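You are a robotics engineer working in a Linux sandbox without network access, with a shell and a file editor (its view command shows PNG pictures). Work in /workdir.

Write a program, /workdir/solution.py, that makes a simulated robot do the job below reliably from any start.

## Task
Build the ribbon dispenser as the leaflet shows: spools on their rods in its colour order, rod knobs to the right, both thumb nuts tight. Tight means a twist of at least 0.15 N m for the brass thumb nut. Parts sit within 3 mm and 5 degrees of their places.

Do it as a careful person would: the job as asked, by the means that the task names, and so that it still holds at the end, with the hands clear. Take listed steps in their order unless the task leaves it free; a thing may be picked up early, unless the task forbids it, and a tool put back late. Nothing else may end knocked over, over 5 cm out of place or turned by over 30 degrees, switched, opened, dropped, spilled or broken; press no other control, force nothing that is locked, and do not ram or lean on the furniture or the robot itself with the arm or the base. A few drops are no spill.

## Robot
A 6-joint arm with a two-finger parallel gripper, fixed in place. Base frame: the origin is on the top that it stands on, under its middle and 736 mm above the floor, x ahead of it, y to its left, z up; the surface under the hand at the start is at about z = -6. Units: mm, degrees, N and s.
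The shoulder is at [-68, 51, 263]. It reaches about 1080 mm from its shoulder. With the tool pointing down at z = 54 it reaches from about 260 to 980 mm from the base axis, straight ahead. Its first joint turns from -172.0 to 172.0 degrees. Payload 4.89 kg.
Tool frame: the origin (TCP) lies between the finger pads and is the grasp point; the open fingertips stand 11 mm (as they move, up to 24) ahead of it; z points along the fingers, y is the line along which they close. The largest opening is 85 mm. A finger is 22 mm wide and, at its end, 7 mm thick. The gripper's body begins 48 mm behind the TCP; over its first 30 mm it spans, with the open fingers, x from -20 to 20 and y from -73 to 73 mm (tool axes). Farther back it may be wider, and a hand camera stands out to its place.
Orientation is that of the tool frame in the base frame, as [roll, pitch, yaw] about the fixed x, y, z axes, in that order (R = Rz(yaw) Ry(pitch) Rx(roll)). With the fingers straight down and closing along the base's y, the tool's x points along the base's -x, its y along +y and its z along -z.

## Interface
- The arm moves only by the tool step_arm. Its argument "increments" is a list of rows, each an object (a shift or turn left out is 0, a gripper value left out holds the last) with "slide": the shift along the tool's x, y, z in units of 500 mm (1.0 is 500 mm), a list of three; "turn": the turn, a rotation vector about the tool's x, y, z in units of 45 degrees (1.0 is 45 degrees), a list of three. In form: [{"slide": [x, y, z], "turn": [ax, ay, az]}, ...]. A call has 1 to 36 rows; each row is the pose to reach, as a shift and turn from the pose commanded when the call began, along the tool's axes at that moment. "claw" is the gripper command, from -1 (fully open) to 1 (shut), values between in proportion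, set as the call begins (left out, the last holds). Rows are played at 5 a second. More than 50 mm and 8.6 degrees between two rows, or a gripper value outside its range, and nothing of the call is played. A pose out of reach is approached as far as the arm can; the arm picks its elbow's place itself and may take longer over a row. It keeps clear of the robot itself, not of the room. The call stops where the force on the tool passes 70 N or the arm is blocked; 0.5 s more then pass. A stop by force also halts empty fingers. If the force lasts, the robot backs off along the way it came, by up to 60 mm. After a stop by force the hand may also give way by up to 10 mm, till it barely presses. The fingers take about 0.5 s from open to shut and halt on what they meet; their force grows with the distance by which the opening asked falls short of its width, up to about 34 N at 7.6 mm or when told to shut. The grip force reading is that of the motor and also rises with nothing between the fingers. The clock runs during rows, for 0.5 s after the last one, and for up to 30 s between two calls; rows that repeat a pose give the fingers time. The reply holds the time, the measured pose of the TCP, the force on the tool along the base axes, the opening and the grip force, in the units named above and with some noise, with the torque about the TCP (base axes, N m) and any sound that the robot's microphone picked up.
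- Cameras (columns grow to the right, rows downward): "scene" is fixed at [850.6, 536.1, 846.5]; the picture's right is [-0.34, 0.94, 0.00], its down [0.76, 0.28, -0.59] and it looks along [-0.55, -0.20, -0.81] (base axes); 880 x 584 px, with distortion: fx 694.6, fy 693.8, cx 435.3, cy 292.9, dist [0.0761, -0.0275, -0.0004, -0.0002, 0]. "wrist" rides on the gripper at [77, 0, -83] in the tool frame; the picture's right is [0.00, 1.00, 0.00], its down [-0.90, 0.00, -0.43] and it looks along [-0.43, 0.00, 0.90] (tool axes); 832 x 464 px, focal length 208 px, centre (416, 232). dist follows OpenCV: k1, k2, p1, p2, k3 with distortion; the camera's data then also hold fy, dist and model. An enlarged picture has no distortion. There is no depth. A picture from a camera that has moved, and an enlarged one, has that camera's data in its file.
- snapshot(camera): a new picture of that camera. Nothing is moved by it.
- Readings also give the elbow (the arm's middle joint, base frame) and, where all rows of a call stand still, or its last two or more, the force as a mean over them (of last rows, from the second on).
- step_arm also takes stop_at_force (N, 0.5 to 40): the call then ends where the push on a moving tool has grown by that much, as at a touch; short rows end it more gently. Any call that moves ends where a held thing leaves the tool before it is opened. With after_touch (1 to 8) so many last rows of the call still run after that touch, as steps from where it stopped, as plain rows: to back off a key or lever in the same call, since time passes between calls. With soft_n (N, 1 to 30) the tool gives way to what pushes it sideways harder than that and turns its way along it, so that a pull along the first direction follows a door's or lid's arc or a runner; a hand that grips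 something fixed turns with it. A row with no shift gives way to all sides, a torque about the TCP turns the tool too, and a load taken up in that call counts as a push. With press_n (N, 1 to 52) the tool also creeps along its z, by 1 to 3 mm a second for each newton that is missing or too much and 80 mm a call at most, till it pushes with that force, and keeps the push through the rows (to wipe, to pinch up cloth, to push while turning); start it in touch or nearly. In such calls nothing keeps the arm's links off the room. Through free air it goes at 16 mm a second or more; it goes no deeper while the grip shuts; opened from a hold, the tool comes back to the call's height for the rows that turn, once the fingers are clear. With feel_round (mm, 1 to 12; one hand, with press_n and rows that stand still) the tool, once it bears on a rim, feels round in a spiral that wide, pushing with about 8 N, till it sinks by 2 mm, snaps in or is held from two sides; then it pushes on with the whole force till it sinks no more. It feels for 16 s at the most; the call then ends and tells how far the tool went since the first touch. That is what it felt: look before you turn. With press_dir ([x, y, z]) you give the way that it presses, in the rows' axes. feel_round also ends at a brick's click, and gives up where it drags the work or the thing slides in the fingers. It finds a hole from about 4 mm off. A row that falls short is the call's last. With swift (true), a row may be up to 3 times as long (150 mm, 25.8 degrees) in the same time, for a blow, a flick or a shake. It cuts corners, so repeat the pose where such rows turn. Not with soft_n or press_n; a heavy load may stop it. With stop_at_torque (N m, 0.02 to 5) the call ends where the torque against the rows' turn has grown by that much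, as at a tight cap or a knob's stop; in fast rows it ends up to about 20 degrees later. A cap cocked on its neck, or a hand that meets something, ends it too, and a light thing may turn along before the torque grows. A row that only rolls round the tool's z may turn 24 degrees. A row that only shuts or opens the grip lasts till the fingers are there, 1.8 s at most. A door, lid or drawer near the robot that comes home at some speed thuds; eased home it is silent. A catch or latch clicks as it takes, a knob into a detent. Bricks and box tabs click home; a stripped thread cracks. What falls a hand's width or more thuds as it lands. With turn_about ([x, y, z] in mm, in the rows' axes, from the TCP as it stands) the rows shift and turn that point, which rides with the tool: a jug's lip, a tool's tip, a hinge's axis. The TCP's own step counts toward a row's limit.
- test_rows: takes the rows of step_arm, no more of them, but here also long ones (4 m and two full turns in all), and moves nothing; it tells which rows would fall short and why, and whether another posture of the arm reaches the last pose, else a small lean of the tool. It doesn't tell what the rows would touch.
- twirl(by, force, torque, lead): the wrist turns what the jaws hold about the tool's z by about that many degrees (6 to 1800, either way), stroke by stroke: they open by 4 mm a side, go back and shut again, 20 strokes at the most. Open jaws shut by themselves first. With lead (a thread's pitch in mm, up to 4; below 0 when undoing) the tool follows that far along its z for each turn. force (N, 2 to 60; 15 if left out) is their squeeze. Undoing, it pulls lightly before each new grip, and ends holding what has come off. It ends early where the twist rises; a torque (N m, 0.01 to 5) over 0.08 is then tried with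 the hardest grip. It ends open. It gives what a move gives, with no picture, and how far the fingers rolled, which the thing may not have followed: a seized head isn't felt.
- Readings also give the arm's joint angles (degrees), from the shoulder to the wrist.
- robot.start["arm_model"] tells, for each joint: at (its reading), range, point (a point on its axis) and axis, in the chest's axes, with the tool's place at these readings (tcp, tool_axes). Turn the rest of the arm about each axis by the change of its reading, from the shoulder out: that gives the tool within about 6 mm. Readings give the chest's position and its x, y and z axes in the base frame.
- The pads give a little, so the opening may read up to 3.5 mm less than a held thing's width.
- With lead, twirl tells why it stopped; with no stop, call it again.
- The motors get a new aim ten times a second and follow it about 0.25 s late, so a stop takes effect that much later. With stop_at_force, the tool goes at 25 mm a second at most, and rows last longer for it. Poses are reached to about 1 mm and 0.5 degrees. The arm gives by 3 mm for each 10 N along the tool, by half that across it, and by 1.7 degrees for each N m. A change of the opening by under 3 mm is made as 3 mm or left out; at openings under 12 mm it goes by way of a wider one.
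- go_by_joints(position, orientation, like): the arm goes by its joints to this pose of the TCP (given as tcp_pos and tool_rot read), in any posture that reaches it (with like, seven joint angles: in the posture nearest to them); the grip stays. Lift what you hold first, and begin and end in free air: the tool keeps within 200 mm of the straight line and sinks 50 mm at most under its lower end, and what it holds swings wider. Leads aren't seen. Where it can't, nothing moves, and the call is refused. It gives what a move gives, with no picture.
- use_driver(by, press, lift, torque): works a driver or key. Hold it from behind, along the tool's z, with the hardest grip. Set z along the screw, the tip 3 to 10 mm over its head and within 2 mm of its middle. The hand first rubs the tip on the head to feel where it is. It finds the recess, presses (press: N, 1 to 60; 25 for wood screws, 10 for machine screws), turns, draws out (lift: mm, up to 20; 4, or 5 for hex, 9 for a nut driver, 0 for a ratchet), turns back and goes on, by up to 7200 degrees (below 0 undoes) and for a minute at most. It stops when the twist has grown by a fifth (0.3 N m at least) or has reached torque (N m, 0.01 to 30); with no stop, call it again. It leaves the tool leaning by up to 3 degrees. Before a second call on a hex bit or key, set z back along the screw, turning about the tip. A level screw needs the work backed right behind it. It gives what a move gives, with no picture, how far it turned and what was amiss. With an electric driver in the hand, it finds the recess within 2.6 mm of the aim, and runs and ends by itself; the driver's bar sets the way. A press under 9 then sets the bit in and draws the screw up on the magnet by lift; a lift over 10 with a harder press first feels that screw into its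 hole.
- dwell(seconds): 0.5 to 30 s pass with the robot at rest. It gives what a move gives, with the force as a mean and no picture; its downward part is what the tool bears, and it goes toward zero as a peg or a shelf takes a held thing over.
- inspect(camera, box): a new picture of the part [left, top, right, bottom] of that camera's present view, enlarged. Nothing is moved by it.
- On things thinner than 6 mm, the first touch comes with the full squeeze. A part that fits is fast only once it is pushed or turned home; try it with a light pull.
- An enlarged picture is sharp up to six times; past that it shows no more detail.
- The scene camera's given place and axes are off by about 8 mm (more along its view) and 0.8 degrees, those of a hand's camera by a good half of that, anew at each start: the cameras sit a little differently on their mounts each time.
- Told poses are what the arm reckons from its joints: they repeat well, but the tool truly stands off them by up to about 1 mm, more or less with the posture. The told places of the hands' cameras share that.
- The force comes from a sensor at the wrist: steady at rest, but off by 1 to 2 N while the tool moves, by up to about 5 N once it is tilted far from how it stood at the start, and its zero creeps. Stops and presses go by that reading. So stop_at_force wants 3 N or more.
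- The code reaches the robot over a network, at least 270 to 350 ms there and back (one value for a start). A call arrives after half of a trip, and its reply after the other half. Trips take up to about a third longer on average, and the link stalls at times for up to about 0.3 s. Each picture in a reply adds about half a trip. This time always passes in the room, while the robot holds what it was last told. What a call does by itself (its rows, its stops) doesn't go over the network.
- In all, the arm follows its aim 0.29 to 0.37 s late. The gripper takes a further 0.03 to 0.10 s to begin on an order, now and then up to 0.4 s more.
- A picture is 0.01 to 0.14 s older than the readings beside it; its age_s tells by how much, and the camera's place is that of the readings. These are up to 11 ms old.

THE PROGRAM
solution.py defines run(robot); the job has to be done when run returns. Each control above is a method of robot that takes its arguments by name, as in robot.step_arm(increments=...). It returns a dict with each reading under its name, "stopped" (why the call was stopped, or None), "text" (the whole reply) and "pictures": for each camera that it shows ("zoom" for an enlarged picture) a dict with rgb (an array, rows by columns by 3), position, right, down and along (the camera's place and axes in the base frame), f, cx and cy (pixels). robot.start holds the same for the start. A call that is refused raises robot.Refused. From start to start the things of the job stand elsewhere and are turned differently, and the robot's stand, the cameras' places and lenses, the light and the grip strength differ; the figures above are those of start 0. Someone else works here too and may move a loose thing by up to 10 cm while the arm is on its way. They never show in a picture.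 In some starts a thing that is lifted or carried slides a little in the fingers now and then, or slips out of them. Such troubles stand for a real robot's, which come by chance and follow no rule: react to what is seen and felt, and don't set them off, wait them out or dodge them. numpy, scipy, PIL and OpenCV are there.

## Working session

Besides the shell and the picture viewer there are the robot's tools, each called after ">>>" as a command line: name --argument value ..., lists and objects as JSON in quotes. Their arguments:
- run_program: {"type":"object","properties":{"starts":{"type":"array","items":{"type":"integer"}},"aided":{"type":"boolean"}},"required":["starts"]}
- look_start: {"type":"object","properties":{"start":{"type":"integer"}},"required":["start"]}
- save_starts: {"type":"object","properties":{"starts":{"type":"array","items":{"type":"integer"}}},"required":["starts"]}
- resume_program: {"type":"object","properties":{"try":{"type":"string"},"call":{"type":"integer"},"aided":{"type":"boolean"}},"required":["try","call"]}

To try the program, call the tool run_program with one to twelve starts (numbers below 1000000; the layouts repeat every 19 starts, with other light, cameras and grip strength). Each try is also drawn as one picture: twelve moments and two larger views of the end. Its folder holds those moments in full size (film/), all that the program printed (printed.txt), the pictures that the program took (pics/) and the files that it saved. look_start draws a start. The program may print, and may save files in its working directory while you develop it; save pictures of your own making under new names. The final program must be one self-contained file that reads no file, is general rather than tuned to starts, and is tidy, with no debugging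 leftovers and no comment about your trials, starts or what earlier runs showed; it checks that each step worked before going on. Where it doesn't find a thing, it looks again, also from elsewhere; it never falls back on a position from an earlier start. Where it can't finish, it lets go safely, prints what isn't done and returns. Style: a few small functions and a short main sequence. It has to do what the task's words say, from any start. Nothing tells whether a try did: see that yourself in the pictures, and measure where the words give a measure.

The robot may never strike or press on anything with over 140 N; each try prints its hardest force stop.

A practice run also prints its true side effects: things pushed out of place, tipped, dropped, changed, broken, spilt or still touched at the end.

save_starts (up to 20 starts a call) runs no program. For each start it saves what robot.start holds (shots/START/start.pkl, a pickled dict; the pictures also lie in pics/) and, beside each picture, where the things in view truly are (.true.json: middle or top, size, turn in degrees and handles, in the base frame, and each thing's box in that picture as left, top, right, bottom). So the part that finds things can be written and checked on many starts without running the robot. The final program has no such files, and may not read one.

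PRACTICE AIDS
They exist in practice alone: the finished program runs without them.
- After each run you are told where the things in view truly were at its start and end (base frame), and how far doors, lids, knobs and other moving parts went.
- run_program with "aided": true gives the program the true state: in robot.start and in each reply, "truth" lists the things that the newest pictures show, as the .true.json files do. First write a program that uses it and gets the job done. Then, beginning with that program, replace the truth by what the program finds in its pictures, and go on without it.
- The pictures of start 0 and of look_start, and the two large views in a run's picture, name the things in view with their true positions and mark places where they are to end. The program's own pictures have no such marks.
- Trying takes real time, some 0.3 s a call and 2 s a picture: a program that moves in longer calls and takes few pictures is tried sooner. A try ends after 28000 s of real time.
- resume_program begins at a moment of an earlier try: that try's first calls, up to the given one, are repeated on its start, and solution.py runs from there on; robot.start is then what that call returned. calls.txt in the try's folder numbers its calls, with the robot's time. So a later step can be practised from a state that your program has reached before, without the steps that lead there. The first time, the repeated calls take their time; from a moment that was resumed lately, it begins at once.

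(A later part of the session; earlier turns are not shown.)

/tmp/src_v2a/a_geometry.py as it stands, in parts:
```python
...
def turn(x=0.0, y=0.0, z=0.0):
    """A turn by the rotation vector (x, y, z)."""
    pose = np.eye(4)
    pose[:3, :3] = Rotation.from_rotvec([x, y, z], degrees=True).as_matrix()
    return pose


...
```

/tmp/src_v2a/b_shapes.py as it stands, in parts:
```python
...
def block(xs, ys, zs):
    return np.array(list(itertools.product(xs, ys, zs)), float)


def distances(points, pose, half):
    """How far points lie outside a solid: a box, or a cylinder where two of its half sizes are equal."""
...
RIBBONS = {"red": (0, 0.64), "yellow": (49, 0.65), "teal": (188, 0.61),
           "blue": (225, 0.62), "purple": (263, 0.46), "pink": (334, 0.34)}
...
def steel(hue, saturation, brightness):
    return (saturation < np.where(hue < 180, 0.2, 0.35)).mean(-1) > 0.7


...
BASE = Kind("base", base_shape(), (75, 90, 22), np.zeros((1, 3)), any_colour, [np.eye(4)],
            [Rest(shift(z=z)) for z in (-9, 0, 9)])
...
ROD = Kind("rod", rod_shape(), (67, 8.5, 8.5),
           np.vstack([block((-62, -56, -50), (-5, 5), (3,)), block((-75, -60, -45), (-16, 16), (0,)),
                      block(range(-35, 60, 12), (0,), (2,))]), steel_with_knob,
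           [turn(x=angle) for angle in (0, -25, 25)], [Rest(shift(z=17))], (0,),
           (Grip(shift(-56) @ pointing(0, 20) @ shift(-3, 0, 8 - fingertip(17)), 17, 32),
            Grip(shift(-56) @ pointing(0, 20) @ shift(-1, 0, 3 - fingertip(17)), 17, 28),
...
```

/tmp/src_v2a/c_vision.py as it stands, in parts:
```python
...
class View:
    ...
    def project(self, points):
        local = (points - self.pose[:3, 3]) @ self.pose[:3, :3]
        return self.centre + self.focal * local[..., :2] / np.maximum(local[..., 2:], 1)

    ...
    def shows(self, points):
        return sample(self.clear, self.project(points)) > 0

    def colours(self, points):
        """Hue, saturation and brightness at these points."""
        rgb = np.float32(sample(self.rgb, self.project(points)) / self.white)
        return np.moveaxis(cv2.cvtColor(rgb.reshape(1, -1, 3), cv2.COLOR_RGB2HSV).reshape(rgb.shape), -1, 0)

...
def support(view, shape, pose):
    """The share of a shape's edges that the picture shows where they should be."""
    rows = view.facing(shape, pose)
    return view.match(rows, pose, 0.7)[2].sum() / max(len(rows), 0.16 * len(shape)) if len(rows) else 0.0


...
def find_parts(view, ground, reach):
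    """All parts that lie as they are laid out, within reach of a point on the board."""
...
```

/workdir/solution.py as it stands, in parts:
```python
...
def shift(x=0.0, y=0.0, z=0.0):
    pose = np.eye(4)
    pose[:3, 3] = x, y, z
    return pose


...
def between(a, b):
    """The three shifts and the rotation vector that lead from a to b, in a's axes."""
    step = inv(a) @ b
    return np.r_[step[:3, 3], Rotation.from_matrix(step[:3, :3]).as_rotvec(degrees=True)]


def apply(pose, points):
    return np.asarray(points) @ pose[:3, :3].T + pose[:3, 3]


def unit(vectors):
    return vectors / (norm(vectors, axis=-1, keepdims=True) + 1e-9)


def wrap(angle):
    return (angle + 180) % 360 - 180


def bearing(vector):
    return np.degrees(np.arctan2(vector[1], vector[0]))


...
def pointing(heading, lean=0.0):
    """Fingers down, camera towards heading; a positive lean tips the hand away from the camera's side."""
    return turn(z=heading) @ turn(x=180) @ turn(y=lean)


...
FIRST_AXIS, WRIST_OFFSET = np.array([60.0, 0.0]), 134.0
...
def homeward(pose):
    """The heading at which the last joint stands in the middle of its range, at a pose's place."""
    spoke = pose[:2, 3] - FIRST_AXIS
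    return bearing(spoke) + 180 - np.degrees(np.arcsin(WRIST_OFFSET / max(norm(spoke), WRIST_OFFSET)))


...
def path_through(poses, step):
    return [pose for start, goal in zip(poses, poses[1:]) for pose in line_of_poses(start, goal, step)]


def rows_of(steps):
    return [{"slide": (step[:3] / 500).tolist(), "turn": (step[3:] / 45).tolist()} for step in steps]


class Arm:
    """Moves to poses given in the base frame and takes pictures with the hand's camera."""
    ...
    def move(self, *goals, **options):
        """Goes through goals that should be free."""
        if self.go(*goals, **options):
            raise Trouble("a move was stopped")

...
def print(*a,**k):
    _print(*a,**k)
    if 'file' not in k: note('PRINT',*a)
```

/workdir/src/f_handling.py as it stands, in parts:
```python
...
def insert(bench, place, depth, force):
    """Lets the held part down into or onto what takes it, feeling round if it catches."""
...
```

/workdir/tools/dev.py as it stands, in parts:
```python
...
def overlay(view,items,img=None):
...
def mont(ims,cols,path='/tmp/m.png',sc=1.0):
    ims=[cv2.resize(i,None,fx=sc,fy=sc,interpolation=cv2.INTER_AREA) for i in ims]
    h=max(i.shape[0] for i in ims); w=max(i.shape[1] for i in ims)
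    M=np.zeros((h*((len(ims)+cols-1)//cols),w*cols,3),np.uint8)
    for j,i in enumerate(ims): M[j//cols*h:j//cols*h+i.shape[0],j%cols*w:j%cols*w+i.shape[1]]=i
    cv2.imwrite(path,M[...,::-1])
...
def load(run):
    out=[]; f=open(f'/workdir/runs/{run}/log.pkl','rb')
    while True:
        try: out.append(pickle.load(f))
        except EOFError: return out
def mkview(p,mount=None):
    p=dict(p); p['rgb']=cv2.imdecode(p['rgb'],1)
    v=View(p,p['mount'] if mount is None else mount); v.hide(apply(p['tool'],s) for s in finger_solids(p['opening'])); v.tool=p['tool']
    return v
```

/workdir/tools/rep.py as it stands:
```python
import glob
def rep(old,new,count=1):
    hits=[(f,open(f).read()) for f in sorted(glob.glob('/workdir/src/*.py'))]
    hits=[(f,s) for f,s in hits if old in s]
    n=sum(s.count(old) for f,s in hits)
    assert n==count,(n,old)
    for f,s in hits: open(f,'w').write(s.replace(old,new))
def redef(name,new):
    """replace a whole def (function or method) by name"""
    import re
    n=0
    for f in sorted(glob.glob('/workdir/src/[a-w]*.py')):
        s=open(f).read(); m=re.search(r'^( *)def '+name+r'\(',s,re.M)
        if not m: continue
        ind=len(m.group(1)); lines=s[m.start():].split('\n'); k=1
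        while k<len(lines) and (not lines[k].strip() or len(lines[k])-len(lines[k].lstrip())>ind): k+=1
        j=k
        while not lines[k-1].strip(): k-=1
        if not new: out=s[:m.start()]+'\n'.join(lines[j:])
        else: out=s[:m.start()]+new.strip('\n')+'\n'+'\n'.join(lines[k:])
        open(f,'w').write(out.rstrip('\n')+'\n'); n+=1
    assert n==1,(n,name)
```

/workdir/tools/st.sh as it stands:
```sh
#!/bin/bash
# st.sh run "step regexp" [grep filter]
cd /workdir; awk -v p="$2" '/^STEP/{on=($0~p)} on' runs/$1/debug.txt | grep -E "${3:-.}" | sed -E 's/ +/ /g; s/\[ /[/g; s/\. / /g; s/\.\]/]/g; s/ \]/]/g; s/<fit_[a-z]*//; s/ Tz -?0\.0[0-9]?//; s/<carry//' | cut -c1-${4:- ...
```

```bash
cd /workdir && tools/st.sh 022_start12 "blue|rod|pink" 'STEP|PRINT|EXAM|SURVEY|test_rows|STOP|reach|FIT' 230
```

```text
STEP blue spool
 SURVEY v38 pink[-229 -61] blue[-139 -56] nut[-61 -146]
 test_rows can_reach<best_reachable would fall short: row 26, 27 (row 26: the arm would meet the robot's body; short by 42.0 mm and 0.0 degrees; another posture of the arm reaches the last pose)
 test_rows can_reach<best_reachable would fall short: row 26, 27, 28 (row 26: the arm would meet the robot's body; short by 17.0 mm and 0.0 degrees; another posture of the arm reaches the last pos
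 FIT v39 hover_over<pick 1.00 [-139.9 -55.9 11.6] d [-0.5 -0.2 -0.1 0.1 0.1 -0] -true blue ribbo [0.1 -0.1 0.1] tilt 0
 FIT v40 pick<take 0.97 [-139.9 -55.8 11.5] d [0.1 0.3 -0.2 -0 0.1 0] -true blue ribbo [0.1 0.1 -0.1] tilt 0
 test_rows can_reach would fall short: row 8, 9, 10, 11, 12, 13, 14, 15, 16, 17, 18, 19, 20, 21 (row 8: the arm would meet the robot's body; short by 1.0 mm and 7.0 degrees; another
 #174 t338 travel [-147.6 -60.1 149.8] F [-0.2 -0.7 -0.3] op 0.0 STOP heard: thud stopped in row 20: the held thing left the tool; the commanded pose is now the measured one
PRINT blue spool: a move was stopped.
 SURVEY v41 nut[-62 -146] pink[-229 -61] blue^[-104 -65]
 EXAMINE v42 blue (array([-104.9, -65.5, 26.8]), [-1.0, 0.0, 0.0]) true (array([-105 , -65.6, 26.6]), 90)
 FIT v44 hover_over<pick 0.99 [-105.3 -65.9 26.4] d [0.4 -0.6 0.2 -0 -0.5 0] -true blue ribbo [-0.3 -0.3 -0.2] tilt 90
 FIT v45 pick<take 1.00 [-105.7 -66.1 25.8] d [0.4 0 0 0.1 -0.2 0] -true blue ribbo [0.1 0.2 0.2] tilt 90
 #198 t384 carry [-100.8 -71.4 87.7] F [-1.1 -0.1 -0.4] op 0.0 STOP stopped in row 6: the held thing left the tool; the commanded pose is now the measured one
PRINT blue spool: a move was stopped.
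 SURVEY v46 nut[-61 -146] pink[-229 -61] blue^[-102 -68]
 EXAMINE v47 blue (array([-103 , -67.8, 26.3]), [-1.0, 0.0, 0.0]) true (array([-103 , -67.8, 26.6]), 90)
 FIT v49 hover_over<pick 0.99 [-103.2 -68.1 26.5] d [-0.2 -0.3 0.2 -0.1 -0.4 0] -true blue ribbo [-0.2 -0.3 -0.1] tilt 90
 FIT v50 pick<take 0.99 [-102.8 -67.9 25.8] d [0.8 0.2 -0 -0 -0 -0] -true blue ribbo [0.2 -0.1 0.2] tilt 90
 FIT v51 look_at_held 0.97 [11.3 -105.1 55.9] d [0 0.2 0 0 0 -0] -true blue ribbo [-0.3 -0.4 0.3] tilt 90
 FIT v51 look_at_held 0.98 [11.6 -105.2 56.1] d [-0.2 0.1 -0.2 0 0.1 -0] -true blue ribbo [-0.1 -0.4 0.5] tilt 90
 FIT v52 look_at_base 0.89 [0.5 0 25.2] d [0.2 0.1 0.2 0 0 -0] -true dispenser [0.5 -0.4 -0.4] tilt 0
 #237 t460 lower [21.8 47 63.9] F [-0.2 -0.1 1.1] op 51.6 STOP
 FIT v53 sits<confirm 0.96 [22.3 47.8 48.2] d [-0 -0.7 0.6 0 0.3 0] -true blue ribbo [-0.1 -0.6 0.6] tilt 90
STEP rod of the teal spool's row
 SURVEY v54 yellow[135 -159] rod[199 52] red[234 -86] rod[138 73] bar[255 56]
PRINT rod of the teal spool's row: there is no room for the hand.
 SURVEY v55 yellow[135 -159] rod[199 52] bar[255 56] red[232 -82]
 FIT v56 hover_over<pick 0.78 [198.9 52.1 17] d [0.4 -0.3 0 0 0 -0.4] -true spool rod [0.2 -0.2 -0.6] tilt 90
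 FIT v57 pick<take 0.86 [199.1 52.6 16.8] d [0.4 0.1 -0.2 0 -0.1 -0.2] -true spool rod [0.4 0.2 -0.8] tilt 90
 FIT v58 look_at_held 0.92 [123.2 47.3 75.4] d [-0 -0.2 0 -0 0 0] -true spool rod [0.4 -0.1 -0.2] tilt 105
 FIT v58 look_at_held 0.89 [123.7 47.3 75.4] d [-0.7 -0.2 0.4 -0 0.5 -0] -true spool rod [0.8 -0.1 -0.2] tilt 105
 FIT v59 look_at_base 0.86 [-0.1 0.7 24.9] d [-0.6 0.7 -0.1 0 0 -0.1] -true dispenser [-0.2 0.2 -0.7] tilt 0
 #275 t532 lower [69.1 47.9 67] F [0.8 1 1.1] op 16.4 STOP
 FIT v60 sits<confirm 0.73 [4.6 47.8 52.9] d [0.3 -0.2 -0 0 0.1 -0.2] -true spool rod [-0.8 0.2 -0.7] tilt 90
STEP pink spool
 SURVEY v61 pink[-229 -61]
 FIT v62 hover_over<pick 0.02 [-229.3 -61.1 11.2] d [0 0 0 0 0 0] -true pink ribbo [50.5 61.6 -0.4] tilt 0
PRINT pink spool: the part is not where it was.
 SURVEY v63 pink[-280 -123]
 EXAMINE v64 pink (array([-279.5, -123.2, 11.1]), [0.0, 0.0, 1.0]) true (array([-279.9, -122.7, 11.6]), 0)
 test_rows can_reach<best_reachable would fall short: row 14, 15 (row 14: the arm would meet the robot's body; short by 29.0 mm and 0.0 degrees; no clear posture reaches the last pose from here; i
 test_rows can_reach<best_reachable would fall short: row 14, 15 (row 14: the arm would meet the robot's body; short by 16.0 mm and 0.0 degrees; no clear posture reaches the last pose from here; i
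 test_rows can_reach<best_reachable would fall short: row 14, 15 (row 14: the arm would meet the robot's body; short by 28.0 mm and 0.0 degrees; no clear posture reaches the last pose from here; i
 test_rows can_reach<best_reachable would fall short: row 13, 14 (row 13: the arm would meet the robot's body; short by 5.0 mm and 0.0 degrees; no clear posture reaches the last pose from here; it
 test_rows can_reach<best_reachable would fall short: row 13, 14 (row 13: the arm would meet the robot's body; short by 13.0 mm and 0.0 degrees; no clear posture reaches the last pose from here; i
 test_rows can_reach<best_reachable would fall short: row 14, 15 (row 14: the arm would meet the robot's body; short by 37.0 mm and 0.0 degrees; no clear posture reaches the last pose from here; i
 test_rows can_reach<best_reachable would fall short: row 14 (row 14: the arm would meet the robot's body; short by 28.0 mm and 0.0 degrees; no clear posture reaches the last pose from here; it do
 test_rows can_reach<best_reachable would fall short: row 14, 15 (row 14: the arm would meet the robot's body; short by 4.0 mm and 0.0 degrees; no clear posture reaches the last pose from here; it
 FIT v66 hover_over<pick 1.00 [-279.7 -122.9 11.6] d [-0.3 0.1 0.5 -0 0 0] -true pink ribbo [0.1 -0.2 0] tilt 0
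 FIT v67 pick<take 0.97 [-279.8 -123.1 11.5] d [-0.1 -0 -0.1 0 -0 0] -true pink ribbo [0 -0.4 -0.1] tilt 0
 test_rows can_reach would fall short: row 10, 11, 12, 13, 14, 15, 16 (row 10: the arm would meet the robot's body; short by 11.0 mm and 7.0 degrees; another posture of the arm reac
 FIT v68 look_at_held 0.98 [-140.3 -70.2 35.6] d [-0 -0.2 0 -0 -0 0] -true pink ribbo [-0.4 0.5 0.1] tilt 90
 FIT v68 look_at_held 0.98 [-140.4 -70.1 35.7] d [0 -0.2 -0.1 -0 0.3 0] -true pink ribbo [-0.5 0.6 0.1] tilt 90
 #324 t606 lower<take [-149.5 -59.8 33.4] F [-0.5 -0.8 0.3] Tz 0.12 op 51.6 out of reach, approached as far as the arm can: row 5 (row 5: the arm would meet the robot's body; short by 4.0 mm and 0.0 degrees)
PRINT pink spool: a pose is out of reach.
 test_rows can_reach would fall short: row 6, 7, 8, 9, 10, 11, 12, 13, 14, 15, 16 (row 6: the arm would meet the robot's body; short by 8.0 mm and 5.0 degrees; another posture of th
 FIT v69 look_at_held 0.96 [-279.5 -124.1 37.1] d [0 0.1 0 0 -0 -0] -true pink ribbo [-0.3 -0.7 0.5] tilt 0
 FIT v69 look_at_held 0.96 [-279.5 -124.2 37.1] d [-0 0.1 -0 0 0.1 -0] -true pink ribbo [-0.3 -0.7 0.5] tilt 0
 #332 t621 lower<insert [-274.6 -127.1 26] F [1 1.7 2] Tz 0.18 op 51.6 STOP
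 SURVEY v70 pink[-279 -123]
 EXAMINE v71 pink (array([-279.7, -122.7, 10.5]), [0.0, 0.0, 1.0]) true (array([-279.9, -122.7, 11.6]), 0)
 test_rows can_reach<best_reachable would fall short: row 14, 15 (row 14: the arm would meet the robot's body; short by 29.0 mm and 0.0 degrees; no clear posture reaches the last pose from here; i
 test_rows can_reach<best_reachable would fall short: row 14, 15 (row 14: the arm would meet the robot's body; short by 16.0 mm and 0.0 degrees; no clear posture reaches the last pose from here; i
 test_rows can_reach<best_reachable would fall short: row 14, 15 (row 14: the arm would meet the robot's body; short by 28.0 mm and 0.0 degrees; no clear posture reaches the last pose from here; i
 test_rows can_reach<best_reachable would fall short: row 13, 14 (row 13: the arm would meet the robot's body; short by 5.0 mm and 0.0 degrees; no clear posture reaches the last pose from here; it
 test_rows can_reach<best_reachable would fall short: row 14, 15 (row 14: the arm would meet the robot's body; short by 37.0 mm and 0.0 degrees; no clear posture reaches the last pose from here; i
 test_rows can_reach<best_reachable would fall short: row 14 (row 14: the arm would meet the robot's body; short by 29.0 mm and 0.0 degrees; no clear posture reaches the last pose from here; it do
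 test_rows can_reach<best_reachable would fall short: row 14, 15 (row 14: the arm would meet the robot's body; short by 5.0 mm and 0.0 degrees; no clear posture reaches the last pose from here; it
 FIT v73 hover_over<pick 1.00 [-279.9 -122.7 11.5] d [-0.2 0.1 1 0 0 -0] -true pink ribbo [-0.1 0 -0.1] tilt 0
 FIT v74 pick<take 0.95 [-280.1 -122.8 11.4] d [0.1 0.3 -0.1 -0 0 0] -true pink ribbo [-0.3 -0 -0.2] tilt 0
 test_rows can_reach would fall short: row 9, 10, 11, 12, 13, 14, 15 (row 9: the arm would meet the robot's body; short by 14.0 mm and 9.0 degrees; another posture of the arm reache
 FIT v75 look_at_held 0.99 [-140.5 -69.9 34.8] d [0 0.1 0 0 0 -0] -true pink ribbo [0 0 0.2] tilt 90
 FIT v75 look_at_held 0.99 [-140.6 -69.9 34.8] d [-0 0.1 -0 0 0.1 -0] -true pink ribbo [0 0 0.2] tilt 90
 #368 t675 lower<take [-149.3 -60 33.4] F [-0.2 -0.2 0.3] op 52.0 out of reach, approached as far as the arm can: row 5 (row 5: the arm would meet the robot's body; short by 4.0 mm and 0.0 degrees)
PRINT pink spool: a pose is out of reach.
 test_rows can_reach would fall short: row 5, 6, 7, 8, 9, 10, 11, 12, 13, 14, 15 (row 5: the arm would meet the robot's body; short by 4.0 mm and 2.0 degrees; another posture of the
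 FIT v76 look_at_held 0.95 [-280.1 -122.1 36.7] d [-0 0.2 0 -0 -0 -0] -true pink ribbo [0.4 -0.2 0.1] tilt 0
 FIT v76 look_at_held 0.95 [-280.1 -122.2 36.6] d [-0.1 0.2 0 0 0.1 -0] -true pink ribbo [0.5 -0.2 0] tilt 0
 #375 t688 lower<insert [-274.5 -128.4 25.8] F [0.7 2.3 2.3] Tz 0.2 op 52.0 STOP
 SURVEY v77 pink[-279 -124]
 EXAMINE v78 pink (array([-279.4, -123.2, 11]), [0.0, 0.0, 1.0]) true (array([-279.2, -123.4, 11.6]), 0)
 test_rows can_reach<best_reachable would fall short: row 14, 15 (row 14: the arm would meet the robot's body; short by 31.0 mm and 0.0 degrees; no clear posture reaches the last pose from here; i
 test_rows can_reach<best_reachable would fall short: row 14, 15 (row 14: the arm would meet the robot's body; short by 16.0 mm and 0.0 degrees; no clear posture reaches the last pose from here; i
 test_rows can_reach<best_reachable would fall short: row 14, 15 (row 14: the arm would meet the robot's body; short by 28.0 mm and 0.0 degrees; no clear posture reaches the last pose from here; i
 test_rows can_reach<best_reachable would fall short: row 13, 14 (row 13: the arm would meet the robot's body; short by 6.0 mm and 0.0 degrees; no clear posture reaches the last pose from here; it
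 test_rows can_reach<best_reachable would fall short: row 13, 14, 15 (row 13: the arm would meet the robot's body; short by 3.0 mm and 0.0 degrees; no clear posture reaches the last pose from here
 test_rows can_reach<best_reachable would fall short: row 14 (row 14: the arm would meet the robot's body; short by 30.0 mm and 0.0 degrees; no clear posture reaches the last pose from here; it do
 test_rows can_reach<best_reachable would fall short: row 14, 15 (row 14: the arm would meet the robot's body; short by 6.0 mm and 0.0 degrees; no clear posture reaches the last pose from here; it
 FIT v80 hover_over<pick 1.00 [-279.7 -123.6 11.6] d [0.1 -0.5 0.6 0 0 -0] -true pink ribbo [-0.5 -0.2 -0] tilt 0
 FIT v81 pick<take 0.97 [-280 -123.3 11.5] d [0.4 0.2 -0 -0 0.1 0] -true pink ribbo [0.6 0.1 -0.1] tilt 0
 test_rows can_reach would fall short: row 10, 11, 12, 13, 14, 15, 16 (row 10: the arm would meet the robot's body; short by 9.0 mm and 6.0 degrees; another posture of the arm reach
 FIT v82 look_at_held 0.99 [-140 -70.2 34.8] d [0 0.1 -0 0 -0 -0] -true pink ribbo [-0.1 0.5 0.3] tilt 90
 FIT v82 look_at_held 0.99 [-140 -70.3 34.7] d [-0 0.1 0.1 0 0.3 0] -true pink ribbo [-0.1 0.4 0.1] tilt 90
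 #411 t741 lower<take [-150 -59.9 34.3] F [-0.3 -0.6 0.6] Tz 0.1 op 51.2 out of reach, approached as far as the arm can: row 4 (row 4: the arm would meet the robot's body; short by 4.0 mm and 0.0 degrees)
PRINT pink spool: a pose is out of reach.
 test_rows can_reach would fall short: row 6, 7, 8, 9, 10, 11, 12, 13, 14, 15, 16 (row 6: the arm would meet the robot's body; short by 8.0 mm and 5.0 degrees; another posture of th
 FIT v83 look_at_held 0.94 [-280 -123.4 36.4] d [0 -0.1 0 -0 0 0] -true pink ribbo [-0.1 -0.6 -0.2] tilt 0
 FIT v83 look_at_held 0.94 [-279.9 -123.4 36.3] d [-0.1 -0.1 -0 -0 0.1 0] -true pink ribbo [-0 -0.7 -0.2] tilt 0
 #417 t754 lower<insert [-274.5 -127.3 26.1] F [0.8 2.1 2.5] Tz 0.17 op 51.2 STOP
 SURVEY v84 pink[-280 -123]
 EXAMINE v85 pink (array([-279.9, -122.9, 10.9]), [0.0, 0.0, 1.0]) true (array([-279.9, -122.7, 11.6]), 0)
 test_rows can_reach<best_reachable would fall short: row 14, 15 (row 14: the arm would meet the robot's body; short by 29.0 mm and 0.0 degrees; no clear posture reaches the last pose from here; i
 test_rows can_reach<best_reachable would fall short: row 14, 15 (row 14: the arm would meet the robot's body; short by 16.0 mm and 0.0 degrees; no clear posture reaches the last pose from here; i
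 test_rows can_reach<best_reachable would fall short: row 14, 15 (row 14: the arm would meet the robot's body; short by 27.0 mm and 0.0 degrees; no clear posture reaches the last pose from here; i
 test_rows can_reach<best_reachable would fall short: row 13, 14 (row 13: the arm would meet the robot's body; short by 5.0 mm and 0.0 degrees; no clear posture reaches the last pose from here; it
 test_rows can_reach<best_reachable would fall short: row 14, 15 (row 14: the arm would meet the robot's body; short by 37.0 mm and 0.0 degrees; no clear posture reaches the last pose from here; i
 test_rows can_reach<best_reachable would fall short: row 14 (row 14: the arm would meet the robot's body; short by 28.0 mm and 0.0 degrees; no clear posture reaches the last pose from here; it do
 test_rows can_reach<best_reachable would fall short: row 14, 15 (row 14: the arm would meet the robot's body; short by 4.0 mm and 0.0 degrees; no clear posture reaches the last pose from here; it
 FIT v87 hover_over<pick 1.00 [-280.3 -123.1 11.4] d [-0.2 -0.3 0.5 -0 0 -0] -true pink ribbo [-0.4 -0.3 -0.2] tilt 0
 FIT v88 pick<take 0.97 [-280.5 -122.6 11.6] d [0.5 -0.2 0.2 0 0.1 -0] -true pink ribbo [-0.6 0.1 -0] tilt 0
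 test_rows can_reach would fall short: row 8, 9, 10, 11, 12, 13, 14, 15, 16 (row 8: the arm would meet the robot's body; short by 11.0 mm and 7.0 degrees; another posture of the arm
 FIT v89 look_at_held 1.00 [-140.3 -70.1 35.3] d [0 -0.3 0 0 -0 -0] -true pink ribbo [-0.4 0.6 0.8] tilt 90
 FIT v89 look_at_held 1.00 [-140.1 -70.4 35.3] d [-0.2 -0.4 0.3 0 0.2 -0] -true pink ribbo [-0.2 0.3 0.7] tilt 90
 #453 t807 lower<take [-150.2 -59.5 33.5] F [-0.6 -0.5 1.5] Tz 0.14 op 51.6 out of reach, approached as far as the arm can: row 5 (row 5: the arm would meet the robot's body; short by 4.0 mm and 0.0 degrees)
PRINT pink spool: a pose is out of reach.
 test_rows can_reach would fall short: row 5, 6, 7, 8, 9, 10, 11, 12, 13, 14, 15, 16 (row 5: the arm would meet the robot's body; short by 6.0 mm and 4.0 degrees; another posture of
 FIT v90 look_at_held 0.35 [-280.4 -122.7 35.5] d [-0 -0 0 -0 0 -0] -true pink ribbo [0.8 -1.5 -0] tilt 1
 FIT v90 look_at_held 0.97 [-281.2 -121.5 35.3] d [0.9 0.1 1.2 -0 -0.1 -0] -true pink ribbo [-0 -0.2 -0.3] tilt 1
 #459 t819 lower<insert [-274.7 -129.6 26] F [0.3 1.9 2] op 51.2 STOP
 SURVEY v91 nut[58 -172] nut[-62 -145] rod[131 69]
PRINT Not done: pink spool, red spool, yellow spool, rod of the pink spool's row, guide bar, left nut, right nut
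```

```bash
cd /workdir && cat src/[a-d]_*.py > solution.py && cat >> solution.py <<'E'

import re
def run(robot):
    arm=Arm(robot); out=open('map.txt','w')
    arm.move(shift(z=380-arm.aim[2,3])@arm.aim)
    c=shift(560,-100,300); arm.move(c@pointing(homeward(c)))
    for lean,z in ((45,20),(45,80),(45,160),(20,20),(0,20)):
      for r in (200,230,260,290,320,350,380,410,450,500):
        p=shift(*(FIRST_AXIS+r*unit(c[:2,3]-FIRST_AXIS)),z); s=''
        radial=bearing(c[:2,3]-FIRST_AXIS)
        for h in range(-165,166,30):
            t=p@pointing(homeward(p)+h,lean)
            poses=path_through((arm.aim,shift(*(c[:2,3]-p[:2,3]))@t,t),45); poses=poses[::-(len(poses)//36+1)][::-1]
            steps=[np.zeros(6)]
            for pose in poses:
                step=between(arm.aim,pose)
                if norm(step[3:]-steps[-1][3:])>180: step[3:]-=360*unit(step[3:])
                steps.append(step)
            try: tx=robot.test_rows(increments=rows_of(steps[1:]))['text']
            except robot.Refused: tx='refused'
            w=norm(apply(t,(0,0,-256))[:2]-FIRST_AXIS)
            s+=f" {'.' if 'every row' in tx else 'B' if 'body' in tx else 'R' if tx=='refused' else 'J'}{w:3.0f}"
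        print(lean,z,r,f'{wrap(homeward(p)-radial):.0f}',s,file=out,flush=True)
E
python3 tools/fits.py 022_start12 54,55,91 raw=1 cols=3 2>&1 | tail -3; sed -n 1,60p tools/fits.py; cat /tmp/t5.py; cat tools/dev.py
```

```text
# fits.py run view[,view..] [cols] [crop]: overlays of the logged fits
exec(open('/workdir/tools/dev.py').read())
ims=[]
args=sys.argv[1:]; cols=3; crop=150; sc=1.0; raw=False
for a in list(args):
    if '=' in a: exec(a); args.remove(a)
for run,nums in zip(args[::2],args[1::2]):
    L=load(run); P=[p for p in L if 'rgb' in p]; F=[p for p in L if 'fit' in p]
    for n in map(int,nums.split(',')):
        v=mkview(P[n]); fs=[f for f in F if f['fit']==n]
        if raw or not fs: ims.append(v.rgb[:,crop:832-crop]); continue
        for f in fs:
            v.screens=f['screens']; im=overlay(v,[(np.float64(f['shape']),f['pose'])])[:,crop:832-crop].copy()
            cv2.putText(im,f"{run} v{n} {f['who'][:14]}",(4,16),0,0.5,(255,255,0),1); ims.append(im)
mont(ims,cols,sc=sc)
exec(open('/workdir/tools/dev.py').read())
for run,ns in (('018_start5',(5,6,7,53,61)),('019_start12',(7,8,9,40)),('019_start16',(5,6,7,60))):
    P=[p for p in load(run) if 'rgb' in p]
    for n in ns:
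        v=mkview(P[n]); T=P[n]['board']; t=time.time()
        ray=v.pose[:3,:3]@np.r_[((416,232)-v.centre)/v.focal,1]; g=v.pose[:3,3]+ray*(T[2,3]-v.pose[2,3])/ray[2]
        print(n,*[f"{p.name}{'^'*int(abs(p.pose[2,2])<.5)} {support(v,p.kind.shape,p.pose):.2f} {between(T,p.pose)[:2].round().astype(int)}" for p in find_parts(v,g,180)],round(time.time()-t,1))
import glob,json,pickle,time,sys,os
for f in sorted(glob.glob('/workdir/src/[a-w]_*.py')): exec(compile(open(f).read(),f,'exec'))
np.set_printoptions(suppress=True,precision=2,linewidth=170)
def overlay(view,items,img=None):
    im=view.rgb.copy() if img is None else img
    if img is None: im[view.clear==0]=im[view.clear==0]//2+np.uint8([60,0,60])
    for shape,pose in items:
        rows=view.facing(shape,pose)
        if not len(rows): continue
        px,_=view.draw(rows,pose); ok=view.match(rows,pose,0.7)[2]
        for p,o in zip(px,ok): cv2.circle(im,tuple(np.int32(p*16)),16,(0,255,0) if o else (255,0,0),-1,cv2.LINE_AA,4)
    return im
def mont(ims,cols,path='/tmp/m.png',sc=1.0):
    ims=[cv2.resize(i,None,fx=sc,fy=sc,interpolation=cv2.INTER_AREA) for i in ims]
    h=max(i.shape[0] for i in ims); w=max(i.shape[1] for i in ims)
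    M=np.zeros((h*((len(ims)+cols-1)//cols),w*cols,3),np.uint8)
    for j,i in enumerate(ims): M[j//cols*h:j//cols*h+i.shape[0],j%cols*w:j%cols*w+i.shape[1]]=i
    cv2.imwrite(path,M[...,::-1])
def true_frame(s):
    th=[x for c in ('scene','wrist') for x in json.load(open(f'/workdir/shots/{s}/pics/000_{c}.true.json'))['things']]
    bar=[x for x in th if 'guide bar' in x['name']][0]; pan=[x for x in th if 'panel' in x['name']][0]
    return shift(*bar['centre'][:2],bar['foot_top_z'][0]-12)@turn(z=pan['yaw'])@shift(-255,-55,0)
def load(run):
    out=[]; f=open(f'/workdir/runs/{run}/log.pkl','rb')
    while True:
        try: out.append(pickle.load(f))
        except EOFError: return out
def mkview(p,mount=None):
    p=dict(p); p['rgb']=cv2.imdecode(p['rgb'],1)
    v=View(p,p['mount'] if mount is None else mount); v.hide(apply(p['tool'],s) for s in finger_solids(p['opening'])); v.tool=p['tool']
    return v
```

>>> run_program --starts '[12]' --aided true

```text
start 12: the program ran to its end; ended at 192 s after 602 calls; force stops 0; side effects: none; picture: runs/023_start12/film.png
truly, at the start (base frame, mm): green side panel middle [103.0, 353.0, 29.0], turned 47.0 degrees; green side panel middle [140.0, 393.0, 29.0], turned 47.0 degrees; spool rod middle [342.0, 600.0, 15.0], turned -133.0 degrees; spool rod middle [379.0, 641.0, 15.0], turned -133.0 degrees; pink ribbon spool middle [171.0, 250.0, 9.0], turned 47.0 degrees; red ribbon spool middle [500.0, 574.0, 9.0], turned -142.0 degrees; yellow ribbon spool middle [491.0, 451.0, 9.0], turned 47.0 degrees; teal ribbon spool middle [296.0, 170.0, 7.0], turned -37.0 degrees; purple ribbon spool middle [422.0, 526.0, 9.0], turned 128.0 degrees; blue ribbon spool middle [228.0, 319.0, 9.0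], turned 47.0 degrees; guide bar middle [414.0, 685.0, 14.0], turned 137.0 degrees; brass thumb nut middle [347.0, 316.0, 5.0], turned -69.0 degrees; brass thumb nut middle [448.0, 386.0, 5.0], turned -146.0 degrees; cream work board middle [301.0, 443.0, 3.0], turned 47.0 degrees; dispenser base middle [282.0, 460.0, 23.0], turned 47.0 degrees
truly, at the end (base frame, mm): green side panel middle [103.0, 353.0, 29.0], turned 47.0 degrees; green side panel middle [140.0, 393.0, 29.0], turned 47.0 degrees; spool rod middle [342.0, 600.0, 15.0], turned -133.0 degrees; spool rod middle [379.0, 641.0, 15.0], turned -133.0 degrees; pink ribbon spool middle [171.0, 250.0, 9.0], turned 47.0 degrees; red ribbon spool middle [500.0, 574.0, 9.0], turned -142.0 degrees; yellow ribbon spool middle [491.0, 451.0, 9.0], turned 47.0 degrees; teal ribbon spool middle [296.0, 170.0, 7.0], turned -37.0 degrees; purple ribbon spool middle [422.0, 526.0, 9.0], turned 128.0 degrees; blue ribbon spool middle [228.0, 319.0, 9.0], turned 47.0 degrees; guide bar middle [414.0, 685.0, 14.0], turned 137.0 degrees; brass thumb nut middle [347.0, 316.0, 5.0], turned -69.0 degrees; brass thumb nut middle [448.0, 386.0, 5.0], turned -146.0 degrees
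```

```bash
cd /workdir && cat runs/023_start12/map.txt; cat > /tmp/t6.py <<'E'
exec(open('/workdir/tools/dev.py').read())
P=[p for p in load('022_start12') if 'rgb' in p]; ims=[]
for n in (54,91):
    v=mkview(P[n]); T=P[n]['board']
    ray=v.pose[:3,:3]@np.r_[((416,232)-v.centre)/v.focal,1]; g=v.pose[:3,3]+ray*(T[2,3]-v.pose[2,3])/ray[2]
    ps=find_parts(v,g,220)
    print(n,*[f"{p.name} {support(v,p.kind.shape,p.pose):.2f} {between(T,p.pose)[[0,1,5]].round().astype(int)}" for p in ps])
    ims.append(overlay(v,[(p.kind.shape,p.pose) for p in ps]))
mont(ims,2)
E
python3 /tmp/t6.py
```

```text
45 20 200 138  B 91 B 21 B110 B200 .277 .335 .370 .381 .365 .325 B263 B183
45 20 230 144  B 88 B 59 B146 B237 .315 .372 .404 .410 .387 .339 B269 B181
45 20 260 149  B 99 B 95 B181 .273 .351 .407 .437 .438 .410 .355 B279 B187
45 20 290 152  B120 B129 B214 .307 .385 .441 .468 .466 .433 .374 B292 B199
45 20 320 155  B145 B163 B247 .340 .419 .474 .499 .494 .457 .393 .308 B215
45 20 350 157  B172 B195 .279 .372 .451 .506 .530 .522 .482 .415 .327 B234
45 20 380 159  B201 B228 .311 .405 .484 .538 .560 .550 .507 .437 .347 B256
45 20 410 161  B230 B260 .343 .436 .516 .569 .591 .578 .533 .460 .369 .279
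45 20 450 163  B269 B302 .385 .478 .558 .611 .631 .616 .568 .492 .399 .312
45 20 500 164  .319 .354 .437 .530 .610 .662 .681 .664 .612 .533 .440 .356
45 80 200 138  B 91 B 21 B110 B200 .277 .335 .370 .381 .365 .325 B263 B183
45 80 230 144  B 88 B 59 B146 B237 .315 .372 .404 .410 .387 .339 B269 B181
45 80 260 149  B 99 B 95 B181 .273 .351 .407 .437 .438 .410 .355 B279 B187
45 80 290 152  B120 B129 B214 .307 .385 .441 .468 .466 .433 .374 .292 B199
45 80 320 155  B145 B163 B247 .340 .419 .474 .499 .494 .457 .393 .308 B215
45 80 350 157  B172 B195 .279 .372 .451 .506 .530 .522 .482 .415 .327 B234
45 80 380 159  B201 B228 .311 .405 .484 .538 .560 .550 .507 .437 .347 B256
45 80 410 161  B230 B260 .343 .436 .516 .569 .591 .578 .533 .460 .369 .279
45 80 450 163  .269 .302 .385 .478 .558 .611 .631 .616 .568 .492 .399 .312
45 80 500 164  .319 .354 .437 .530 .610 .662 .681 .664 .612 .533 .440 .356
45 160 200 138  B 91 B 21 B110 B200 B277 .335 .370 .381 .365 .325 B263 B183
45 160 230 144  B 88 B 59 B146 B237 .315 .372 .404 .410 .387 .339 B269 B181
45 160 260 149  B 99 B 95 B181 .273 .351 .407 .437 .438 .410 .355 .279 B187
45 160 290 152  B120 B129 B214 .307 .385 .441 .468 .466 .433 .374 .292 B199
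45 160 320 155  B145 B163 .247 .340 .419 .474 .499 .494 .457 .393 .308 B215
45 160 350 157  B172 B195 .279 .372 .451 .506 .530 .522 .482 .415 .327 B234
45 160 380 159  B201 B228 .311 .405 .484 .538 .560 .550 .507 .437 .347 .256
45 160 410 161  B230 B260 .343 .436 .516 .569 .591 .578 .533 .460 .369 .279
45 160 450 163  .269 .302 .385 .478 .558 .611 .631 .616 .568 .492 .399 .312
45 160 500 164  .319 .354 .437 .530 .610 .662 .681 .664 .612 .533 .440 .356
20 20 200 138  B128 B113 B135 B178 B222 B258 .281 .287 B278 B252 B214 B169
20 20 230 144  B151 B144 B172 B215 B259 .293 .313 .317 .303 B273 B232 B187
20 20 260 149  B177 B176 B206 B250 .294 .327 .345 .346 .329 .296 B254 B209
20 20 290 152  B205 B208 B240 .284 .327 .359 .376 .374 .355 .321 B277 B233
20 20 320 155  B234 B240 B272 .317 .360 .391 .407 .403 .382 .346 .301 B259
20 20 350 157  .263 B271 .305 .350 .392 .423 .437 .432 .409 .372 .327 .286
20 20 380 159  .293 .302 .337 .381 .424 .454 .467 .461 .437 .398 .353 .313
20 20 410 161  .323 .333 .368 .413 .455 .485 .497 .490 .465 .425 .380 .341
20 20 450 163  .363 .375 .410 .455 .497 .526 .537 .529 .502 .462 .417 .379
20 20 500 164  .412 .426 .462 .507 .548 .577 .588 .578 .550 .508 .463 .427
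0 20 200 138  B200 B200 B200 B200 B200 B200 B200 B200 B200 B200 B200 B200
0 20 230 144  B230 B230 B230 B230 B230 B230 B230 B230 B230 B230 B230 B230
0 20 260 149  B260 B260 B260 B260 B260 B260 B260 B260 B260 B260 B260 B260
0 20 290 152  .290 .290 .290 .290 .290 .290 .290 .290 .290 .290 .290 .290
0 20 320 155  .320 .320 .320 .320 .320 .320 .320 .320 .320 .320 .320 .320
0 20 350 157  .350 .350 .350 .350 .350 .350 .350 .350 .350 .350 .350 .350
0 20 380 159  .380 .380 .380 .380 .380 .380 .380 .380 .380 .380 .380 .380
0 20 410 161  .410 .410 .410 .410 .410 .410 .410 .410 .410 .410 .410 .410
0 20 450 163  .450 .450 .450 .450 .450 .450 .450 .450 .450 .450 .450 .450
0 20 500 164  .500 .500 .500 .500 .500 .500 .500 .500 .500 .500 .500 .500
54 yellow 0.84 [ 135 -159  -75] red 0.78 [233 -85 106] nut 0.78 [  58 -172  -47] rod 0.76 [199  52  90] rod 0.60 [138  73  89]
91 nut 0.86 [  58 -172  -47] nut 0.78 [ -62 -145  -47] yellow 0.74 [ 135 -160  -50] rod 0.67 [144  51  90] rod 0.66 [131  69  90] panel 0.56 [-42  17  90] panel 0.54 [40 17 90]
```

View /tmp/m.png

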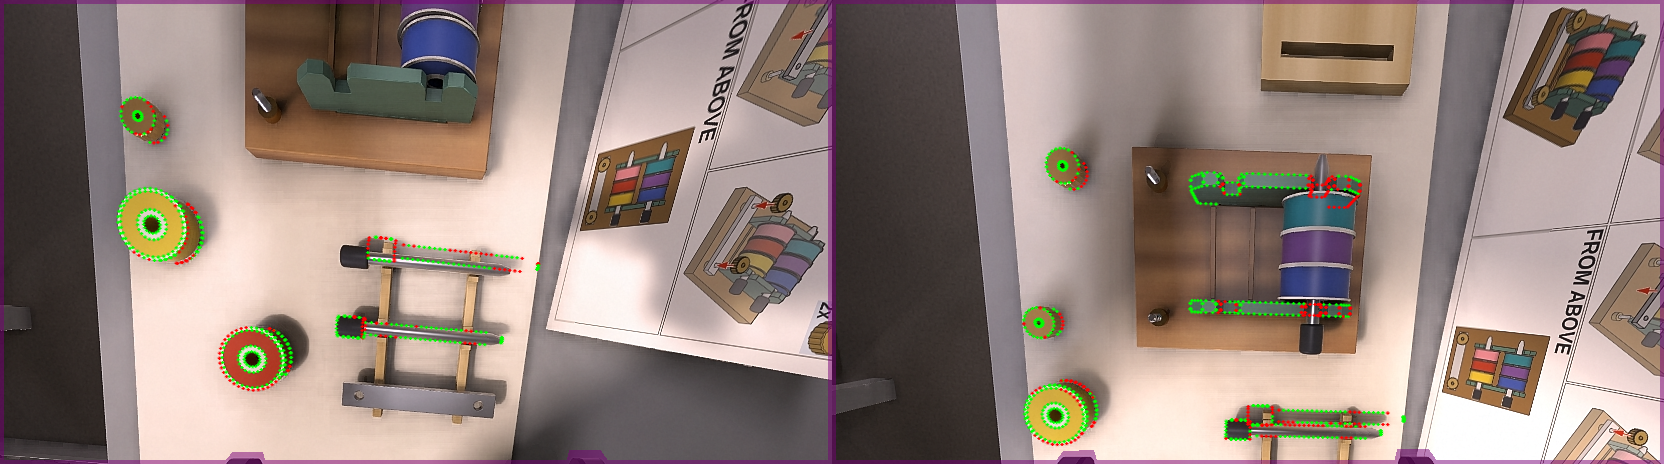

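```bash
cd /workdir && ls runs/022_start12 runs/022_start12/film | head -40; ls runs/*/log.pkl; du -sh runs; cat > /tmp/t7.py <<'E'
exec(open('/workdir/tools/dev.py').read())
for f in sorted(glob.glob('/workdir/runs/*/log.pkl')):
    run=f.split('/')[-2]
    try: P=[p for p in load(run) if isinstance(p,dict) and 'rgb' in p and p.get('truth') and p.get('board') is not None]
    except Exception as e: continue
    out=[]
    for p in P[5:60]:
        for t in p['truth']:
            if t['name']=='spool rod' and abs(t['centre'][2]-p['board'][2,3]-17)<3 and p['tool'][2,3]>200:
                v=mkview(p); pose=shift(*t['centre'])@turn(z=bearing(p['board'][:,0])+90)
                if not v.shows(apply(pose,ROD.spots)).all(): continue
                h,s,b=v.colours(apply(pose,ROD.spots)); out.append((np.median(b[:6])/np.median(b[6:12]),np.median(b[:6])/b[6:12].max(),b[:6].min()/b[6:12].max()))
    if out: o=np.array(out); print(run,len(o),np.median(o,0),o.max(0))
E
python3 /tmp/t7.py
```

```text
runs/022_start12:
calls.txt
debug.txt
film
film.png
log.pkl
pics
printed.txt
solution.py

runs/022_start12/film:
00_0s.png
01_30s.png
02_70s.png
03_101s.png
04_130s.png
05_189s.png
06_242s.png
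07_342s.png
08_437s.png
09_545s.png
10_762s.png
11_829s.png
runs/003_start1/log.pkl
runs/004_start1/log.pkl
runs/006_start1/log.pkl
runs/007_start1/log.pkl
runs/008_start1/log.pkl
runs/009_start1/log.pkl
runs/010_start1/log.pkl
runs/012_start1/log.pkl
runs/013_start1/log.pkl
runs/014_start1/log.pkl
runs/015_start1/log.pkl
runs/015_start11/log.pkl
runs/015_start12/log.pkl
runs/015_start16/log.pkl
runs/015_start18/log.pkl
runs/015_start5/log.pkl
runs/015_start8/log.pkl
runs/015_start9/log.pkl
runs/016_start11/log.pkl
runs/016_start13/log.pkl
runs/016_start15/log.pkl
runs/016_start16/log.pkl
runs/016_start18/log.pkl
runs/016_start2/log.pkl
runs/016_start3/log.pkl
runs/016_start5/log.pkl
runs/017_start2/log.pkl
runs/017_start3/log.pkl
runs/018_start2/log.pkl
runs/018_start3/log.pkl
runs/018_start5/log.pkl
runs/019_start12/log.pkl
runs/019_start16/log.pkl
runs/019_start3/log.pkl
runs/019_start5/log.pkl
runs/019_start8/log.pkl
runs/021_start12/log.pkl
runs/022_start12/log.pkl
1.5G	runs
017_start2 11 [0.33 0.31 0.27] [0.39 0.34 0.29]
017_start3 11 [0.29 0.27 0.22] [0.33 0.3  0.24]
018_start2 8 [0.33 0.3  0.27] [0.46 0.42 0.29]
018_start3 7 [0.3  0.27 0.24] [0.43 0.37 0.28]
018_start5 10 [0.34 0.28 0.26] [0.45 0.36 0.31]
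019_start12 10 [0.26 0.24 0.2 ] [0.32 0.27 0.22]
019_start16 7 [0.29 0.25 0.23] [0.32 0.29 0.25]
019_start3 7 [0.31 0.27 0.22] [0.39 0.33 0.24]
019_start5 7 [0.31 0.28 0.26] [0.45 0.34 0.28]
019_start8 7 [0.33 0.3  0.28] [0.35 0.31 0.29]
021_start12 3 [0.29 0.25 0.21] [0.31 0.25 0.22]
022_start12 9 [0.26 0.24 0.19] [0.31 0.26 0.2 ]
```

```bash
cd /workdir && python3 - <<'E'
import sys; sys.path.insert(0,'tools')
from rep import *
redef('steel_with_knob','''
def steel_with_knob(hue, saturation, brightness):
    dark_knob = np.median(brightness[..., :6], -1) < 0.45 * brightness[..., 6:].max(-1)
    return dark_knob & steel(hue, saturation, brightness)
''')
E
cat > tools/bench_survey.py <<'E'
# recall and false finds of find_parts on the survey pictures of aided runs
exec(open('/workdir/tools/dev.py').read())
from multiprocessing import Pool
cv2.setNumThreads(1)
def short(n):
    for k in list(RIBBONS)+['panel','rod','bar','nut']:
        if k in n.split(): return k
def one(run):
    P=[p for p in load(run) if 'rgb' in p]; out=[]; sh={}
    for n,p in enumerate(P):
        if n<5 or not p.get('truth') or p['held'] is not None or p['tool'][2,3]-p['board'][2,3]<205: continue
        v=mkview(p); T=p['board']
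        ray=v.pose[:3,:3]@np.r_[((416,232)-v.centre)/v.focal,1]; g=v.pose[:3,3]+ray*(T[2,3]-v.pose[2,3])/ray[2]
        off=lambda c: distances(np.r_[c[:2],T[2,3]],T,BASE.half)>0
        ps=[q for q in find_parts(v,g,180) if off(q.pose[:3,3])]
        tr=[(short(t['name']),np.array(t['centre'])) for t in p['truth'] if short(t['name']) and off(np.array(t['centre']))]
        for q in ps:
            s=support(v,q.kind.shape,q.pose)
            if not any(nm==q.name and norm(c-q.pose[:3,3])<5 for nm,c in tr): out.append(f"v{n} FALSE {q.name} {s:.2f} {between(T,q.pose)[:2].round()}")
            else: sh.setdefault(q.kind.name,[]).append(s)
        for nm,c in tr:
            if norm(c[:2]-g[:2])<140 and v.shows(c+unit(block(*[(-1,1)]*2,(0,)))*30).all() and not any(nm==q.name and norm(c-q.pose[:3,3])<5 for q in ps): out.append(f"v{n} MISS {nm} {apply(inv(T),c).round()}")
    return run,out,sh
with Pool(2) as pool:
    tot={}
    for run,out,sh in pool.imap(one,sys.argv[1:]):
        print(run,'; '.join(out))
        for k in sh: tot.setdefault(k,[]).extend(sh[k])
    for k in tot: print(k,len(tot[k]),np.percentile(tot[k],[0,5,50]))
E
time python3 tools/bench_survey.py 018_start2 018_start3 018_start5 019_start12 019_start16 019_start8 022_start12
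```

```text
018_start2 v52 FALSE rod 0.56 [ 106. -227.]; v52 FALSE rod 0.56 [142. -26.]; v69 FALSE rod 0.56 [141. -25.]; v77 FALSE rod 0.81 [369.  31.]; v78 FALSE rod 0.61 [-369.  -89.]
018_start3 
018_start5 v6 FALSE blue 0.78 [-144.  -54.]; v7 FALSE panel 0.46 [-145.   47.]; v7 MISS panel [-144.   61.   33.]; v44 MISS rod [199.  48.  18.]; v56 FALSE pink 0.57 [-213.  -50.]; v56 MISS pink [-223.  -50.   27.]; v87 MISS rod [200.  49.  18.]; v93 MISS rod [200.  49.  18.]
019_start12 v34 FALSE yellow 0.75 [ 134. -161.]; v34 MISS yellow [ 135. -159.   11.]; v40 FALSE rod 0.66 [121. 155.]; v41 FALSE rod 0.59 [136.  52.]; v41 MISS rod [144.  51.  17.]
019_start16 v61 FALSE rod 0.88 [-132.  180.]; v62 FALSE rod 0.63 [155. 189.]
019_start8 v7 FALSE bar 0.56 [-54. 144.]; v8 FALSE rod 0.61 [-26. 166.]; v20 MISS pink [-230.  -60.   11.]; v38 FALSE rod 0.57 [-22. -95.]; v120 FALSE rod 0.60 [128. 163.]
022_start12 v29 FALSE rod 0.65 [121. 155.]; v41 FALSE rod 0.56 [-12. -96.]; v46 FALSE rod 0.55 [ 83. -20.]; v54 MISS bar [255.  57.  17.]; v55 FALSE rod 0.60 [137.  75.]; v70 FALSE rod 0.63 [-396.  -78.]; v77 FALSE rod 0.78 [-397.  -78.]; v84 FALSE rod 0.62 [-396.  -78.]
spool 210 [0.37 0.65 0.83]
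bar 35 [0.65 0.69 0.98]
rod 59 [0.56 0.59 0.74]
nut 110 [0.67 0.74 0.89]
panel 36 [0.51 0.55 0.65]
real	4m0.342s
user	7m3.023s
sys	0m1.901s
```

```bash
cd /workdir && cat > tools/surv.py <<'E'
# surv.py run:view:name ... crops of survey finds
exec(open('/workdir/tools/dev.py').read())
ims=[]
for a in sys.argv[1:]:
    run,n,name=a.split(':'); p=[p for p in load(run) if 'rgb' in p][int(n)]
    v=mkview(p); T=p['board']
    ray=v.pose[:3,:3]@np.r_[((416,232)-v.centre)/v.focal,1]; g=v.pose[:3,3]+ray*(T[2,3]-v.pose[2,3])/ray[2]
    ps=[q for q in find_parts(v,g,180) if q.name==name]
    cs=[q.pose[:3,3] for q in ps] or [np.array(t['centre']) for t in p['truth'] if name in t['name']]
    im=np.pad(overlay(v,[(q.kind.shape,q.pose) for q in ps]),((120,120),(120,120),(0,0)))
    for q in ps: print(a,f"{support(v,q.kind.shape,q.pose):.2f}",between(T,q.pose).round().astype(int),v.colours(apply(q.pose,q.kind.spots))[2].astype(int) if name=='rod' else '')
    for c in cs:
        x,y=np.clip(v.project(c).astype(int),0,(831,463))+120; ims.append(im[y-100:y+100,x-120:x+120])
mont(ims,6)
E
python3 tools/surv.py 018_start5:6:blue 019_start12:34:yellow 018_start5:56:pink 019_start8:20:pink 018_start5:7:panel 018_start5:44:rod 019_start12:41:rod 022_start12:54:bar 022_start12:55:rod 018_start2:52:rod 019_start8:38:rod 022_start12:46:rod
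```

```text
018_start5:6:blue 0.78 [-144  -54    8    1    6  -26] 
019_start12:34:yellow 0.75 [ 134 -161    7    0    0   51] 
018_start5:56:pink 0.57 [-213  -50   26  -71   68   71] 
018_start5:7:panel 0.65 [-201   62   31    0    0   90] 
018_start5:7:panel 0.46 [-145   47   31    0    0   90] 
018_start5:44:rod 0.60 [148  50  17   0   0  87] [ 34  28  36  36  38  42  77  81  66  90  93 154 240 183 166 159 171 186 152 159]
019_start12:41:rod 0.81 [199  52  17   0   0  90] [ 61  45  56  43  57  40 211 221 198 183 166  94 151 139 142 133 114 116 126 145]
019_start12:41:rod 0.59 [136  52  17   0   0  91] [ 63 194  58 144  58 134 223 232 170 232 169 230 181 133 151 159 151 136 141 166]
022_start12:55:rod 0.71 [199  52  17   0   0  90] [ 64  37  60  35  54  32 193 198 187 189 169  78 111 138 235 257 233 195 150 124]
022_start12:55:rod 0.60 [137  75  17   0   0  90] [ 64  64  68 123  79 143 169 194 150 189  22 196  79 105 136 132 189 118 151 182]
022_start12:55:rod 0.59 [143  52  17   0   0  91] [ 67  36  64  36  59  34 202 204 185 197 175 166 146 213 219 211 198 161 130 111]
018_start2:52:rod 0.56 [ 106 -227   17    0    0 -180] [  0   0   0   0   0   0   0   0   0   0 120   0  60  58  55  62  60  58  61  61]
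018_start2:52:rod 0.56 [142 -26  17   0   0 177] [  0   0   0   0   0   0   0   0   0   0  64   0 122 123 119 120 115 118 114 118]
019_start8:38:rod 0.57 [-22 -95  17   0   0 179] [  0   0   0   0   0   0   0   0   0   0 167   0 142 136 135 128 116 114 114 122]
022_start12:46:rod 0.55 [ 83 -20  17   0   0  90] [  0   0   0  59   0 162   0 153   0 132   0 131   0 128 192 190 190 194 200 203]
```

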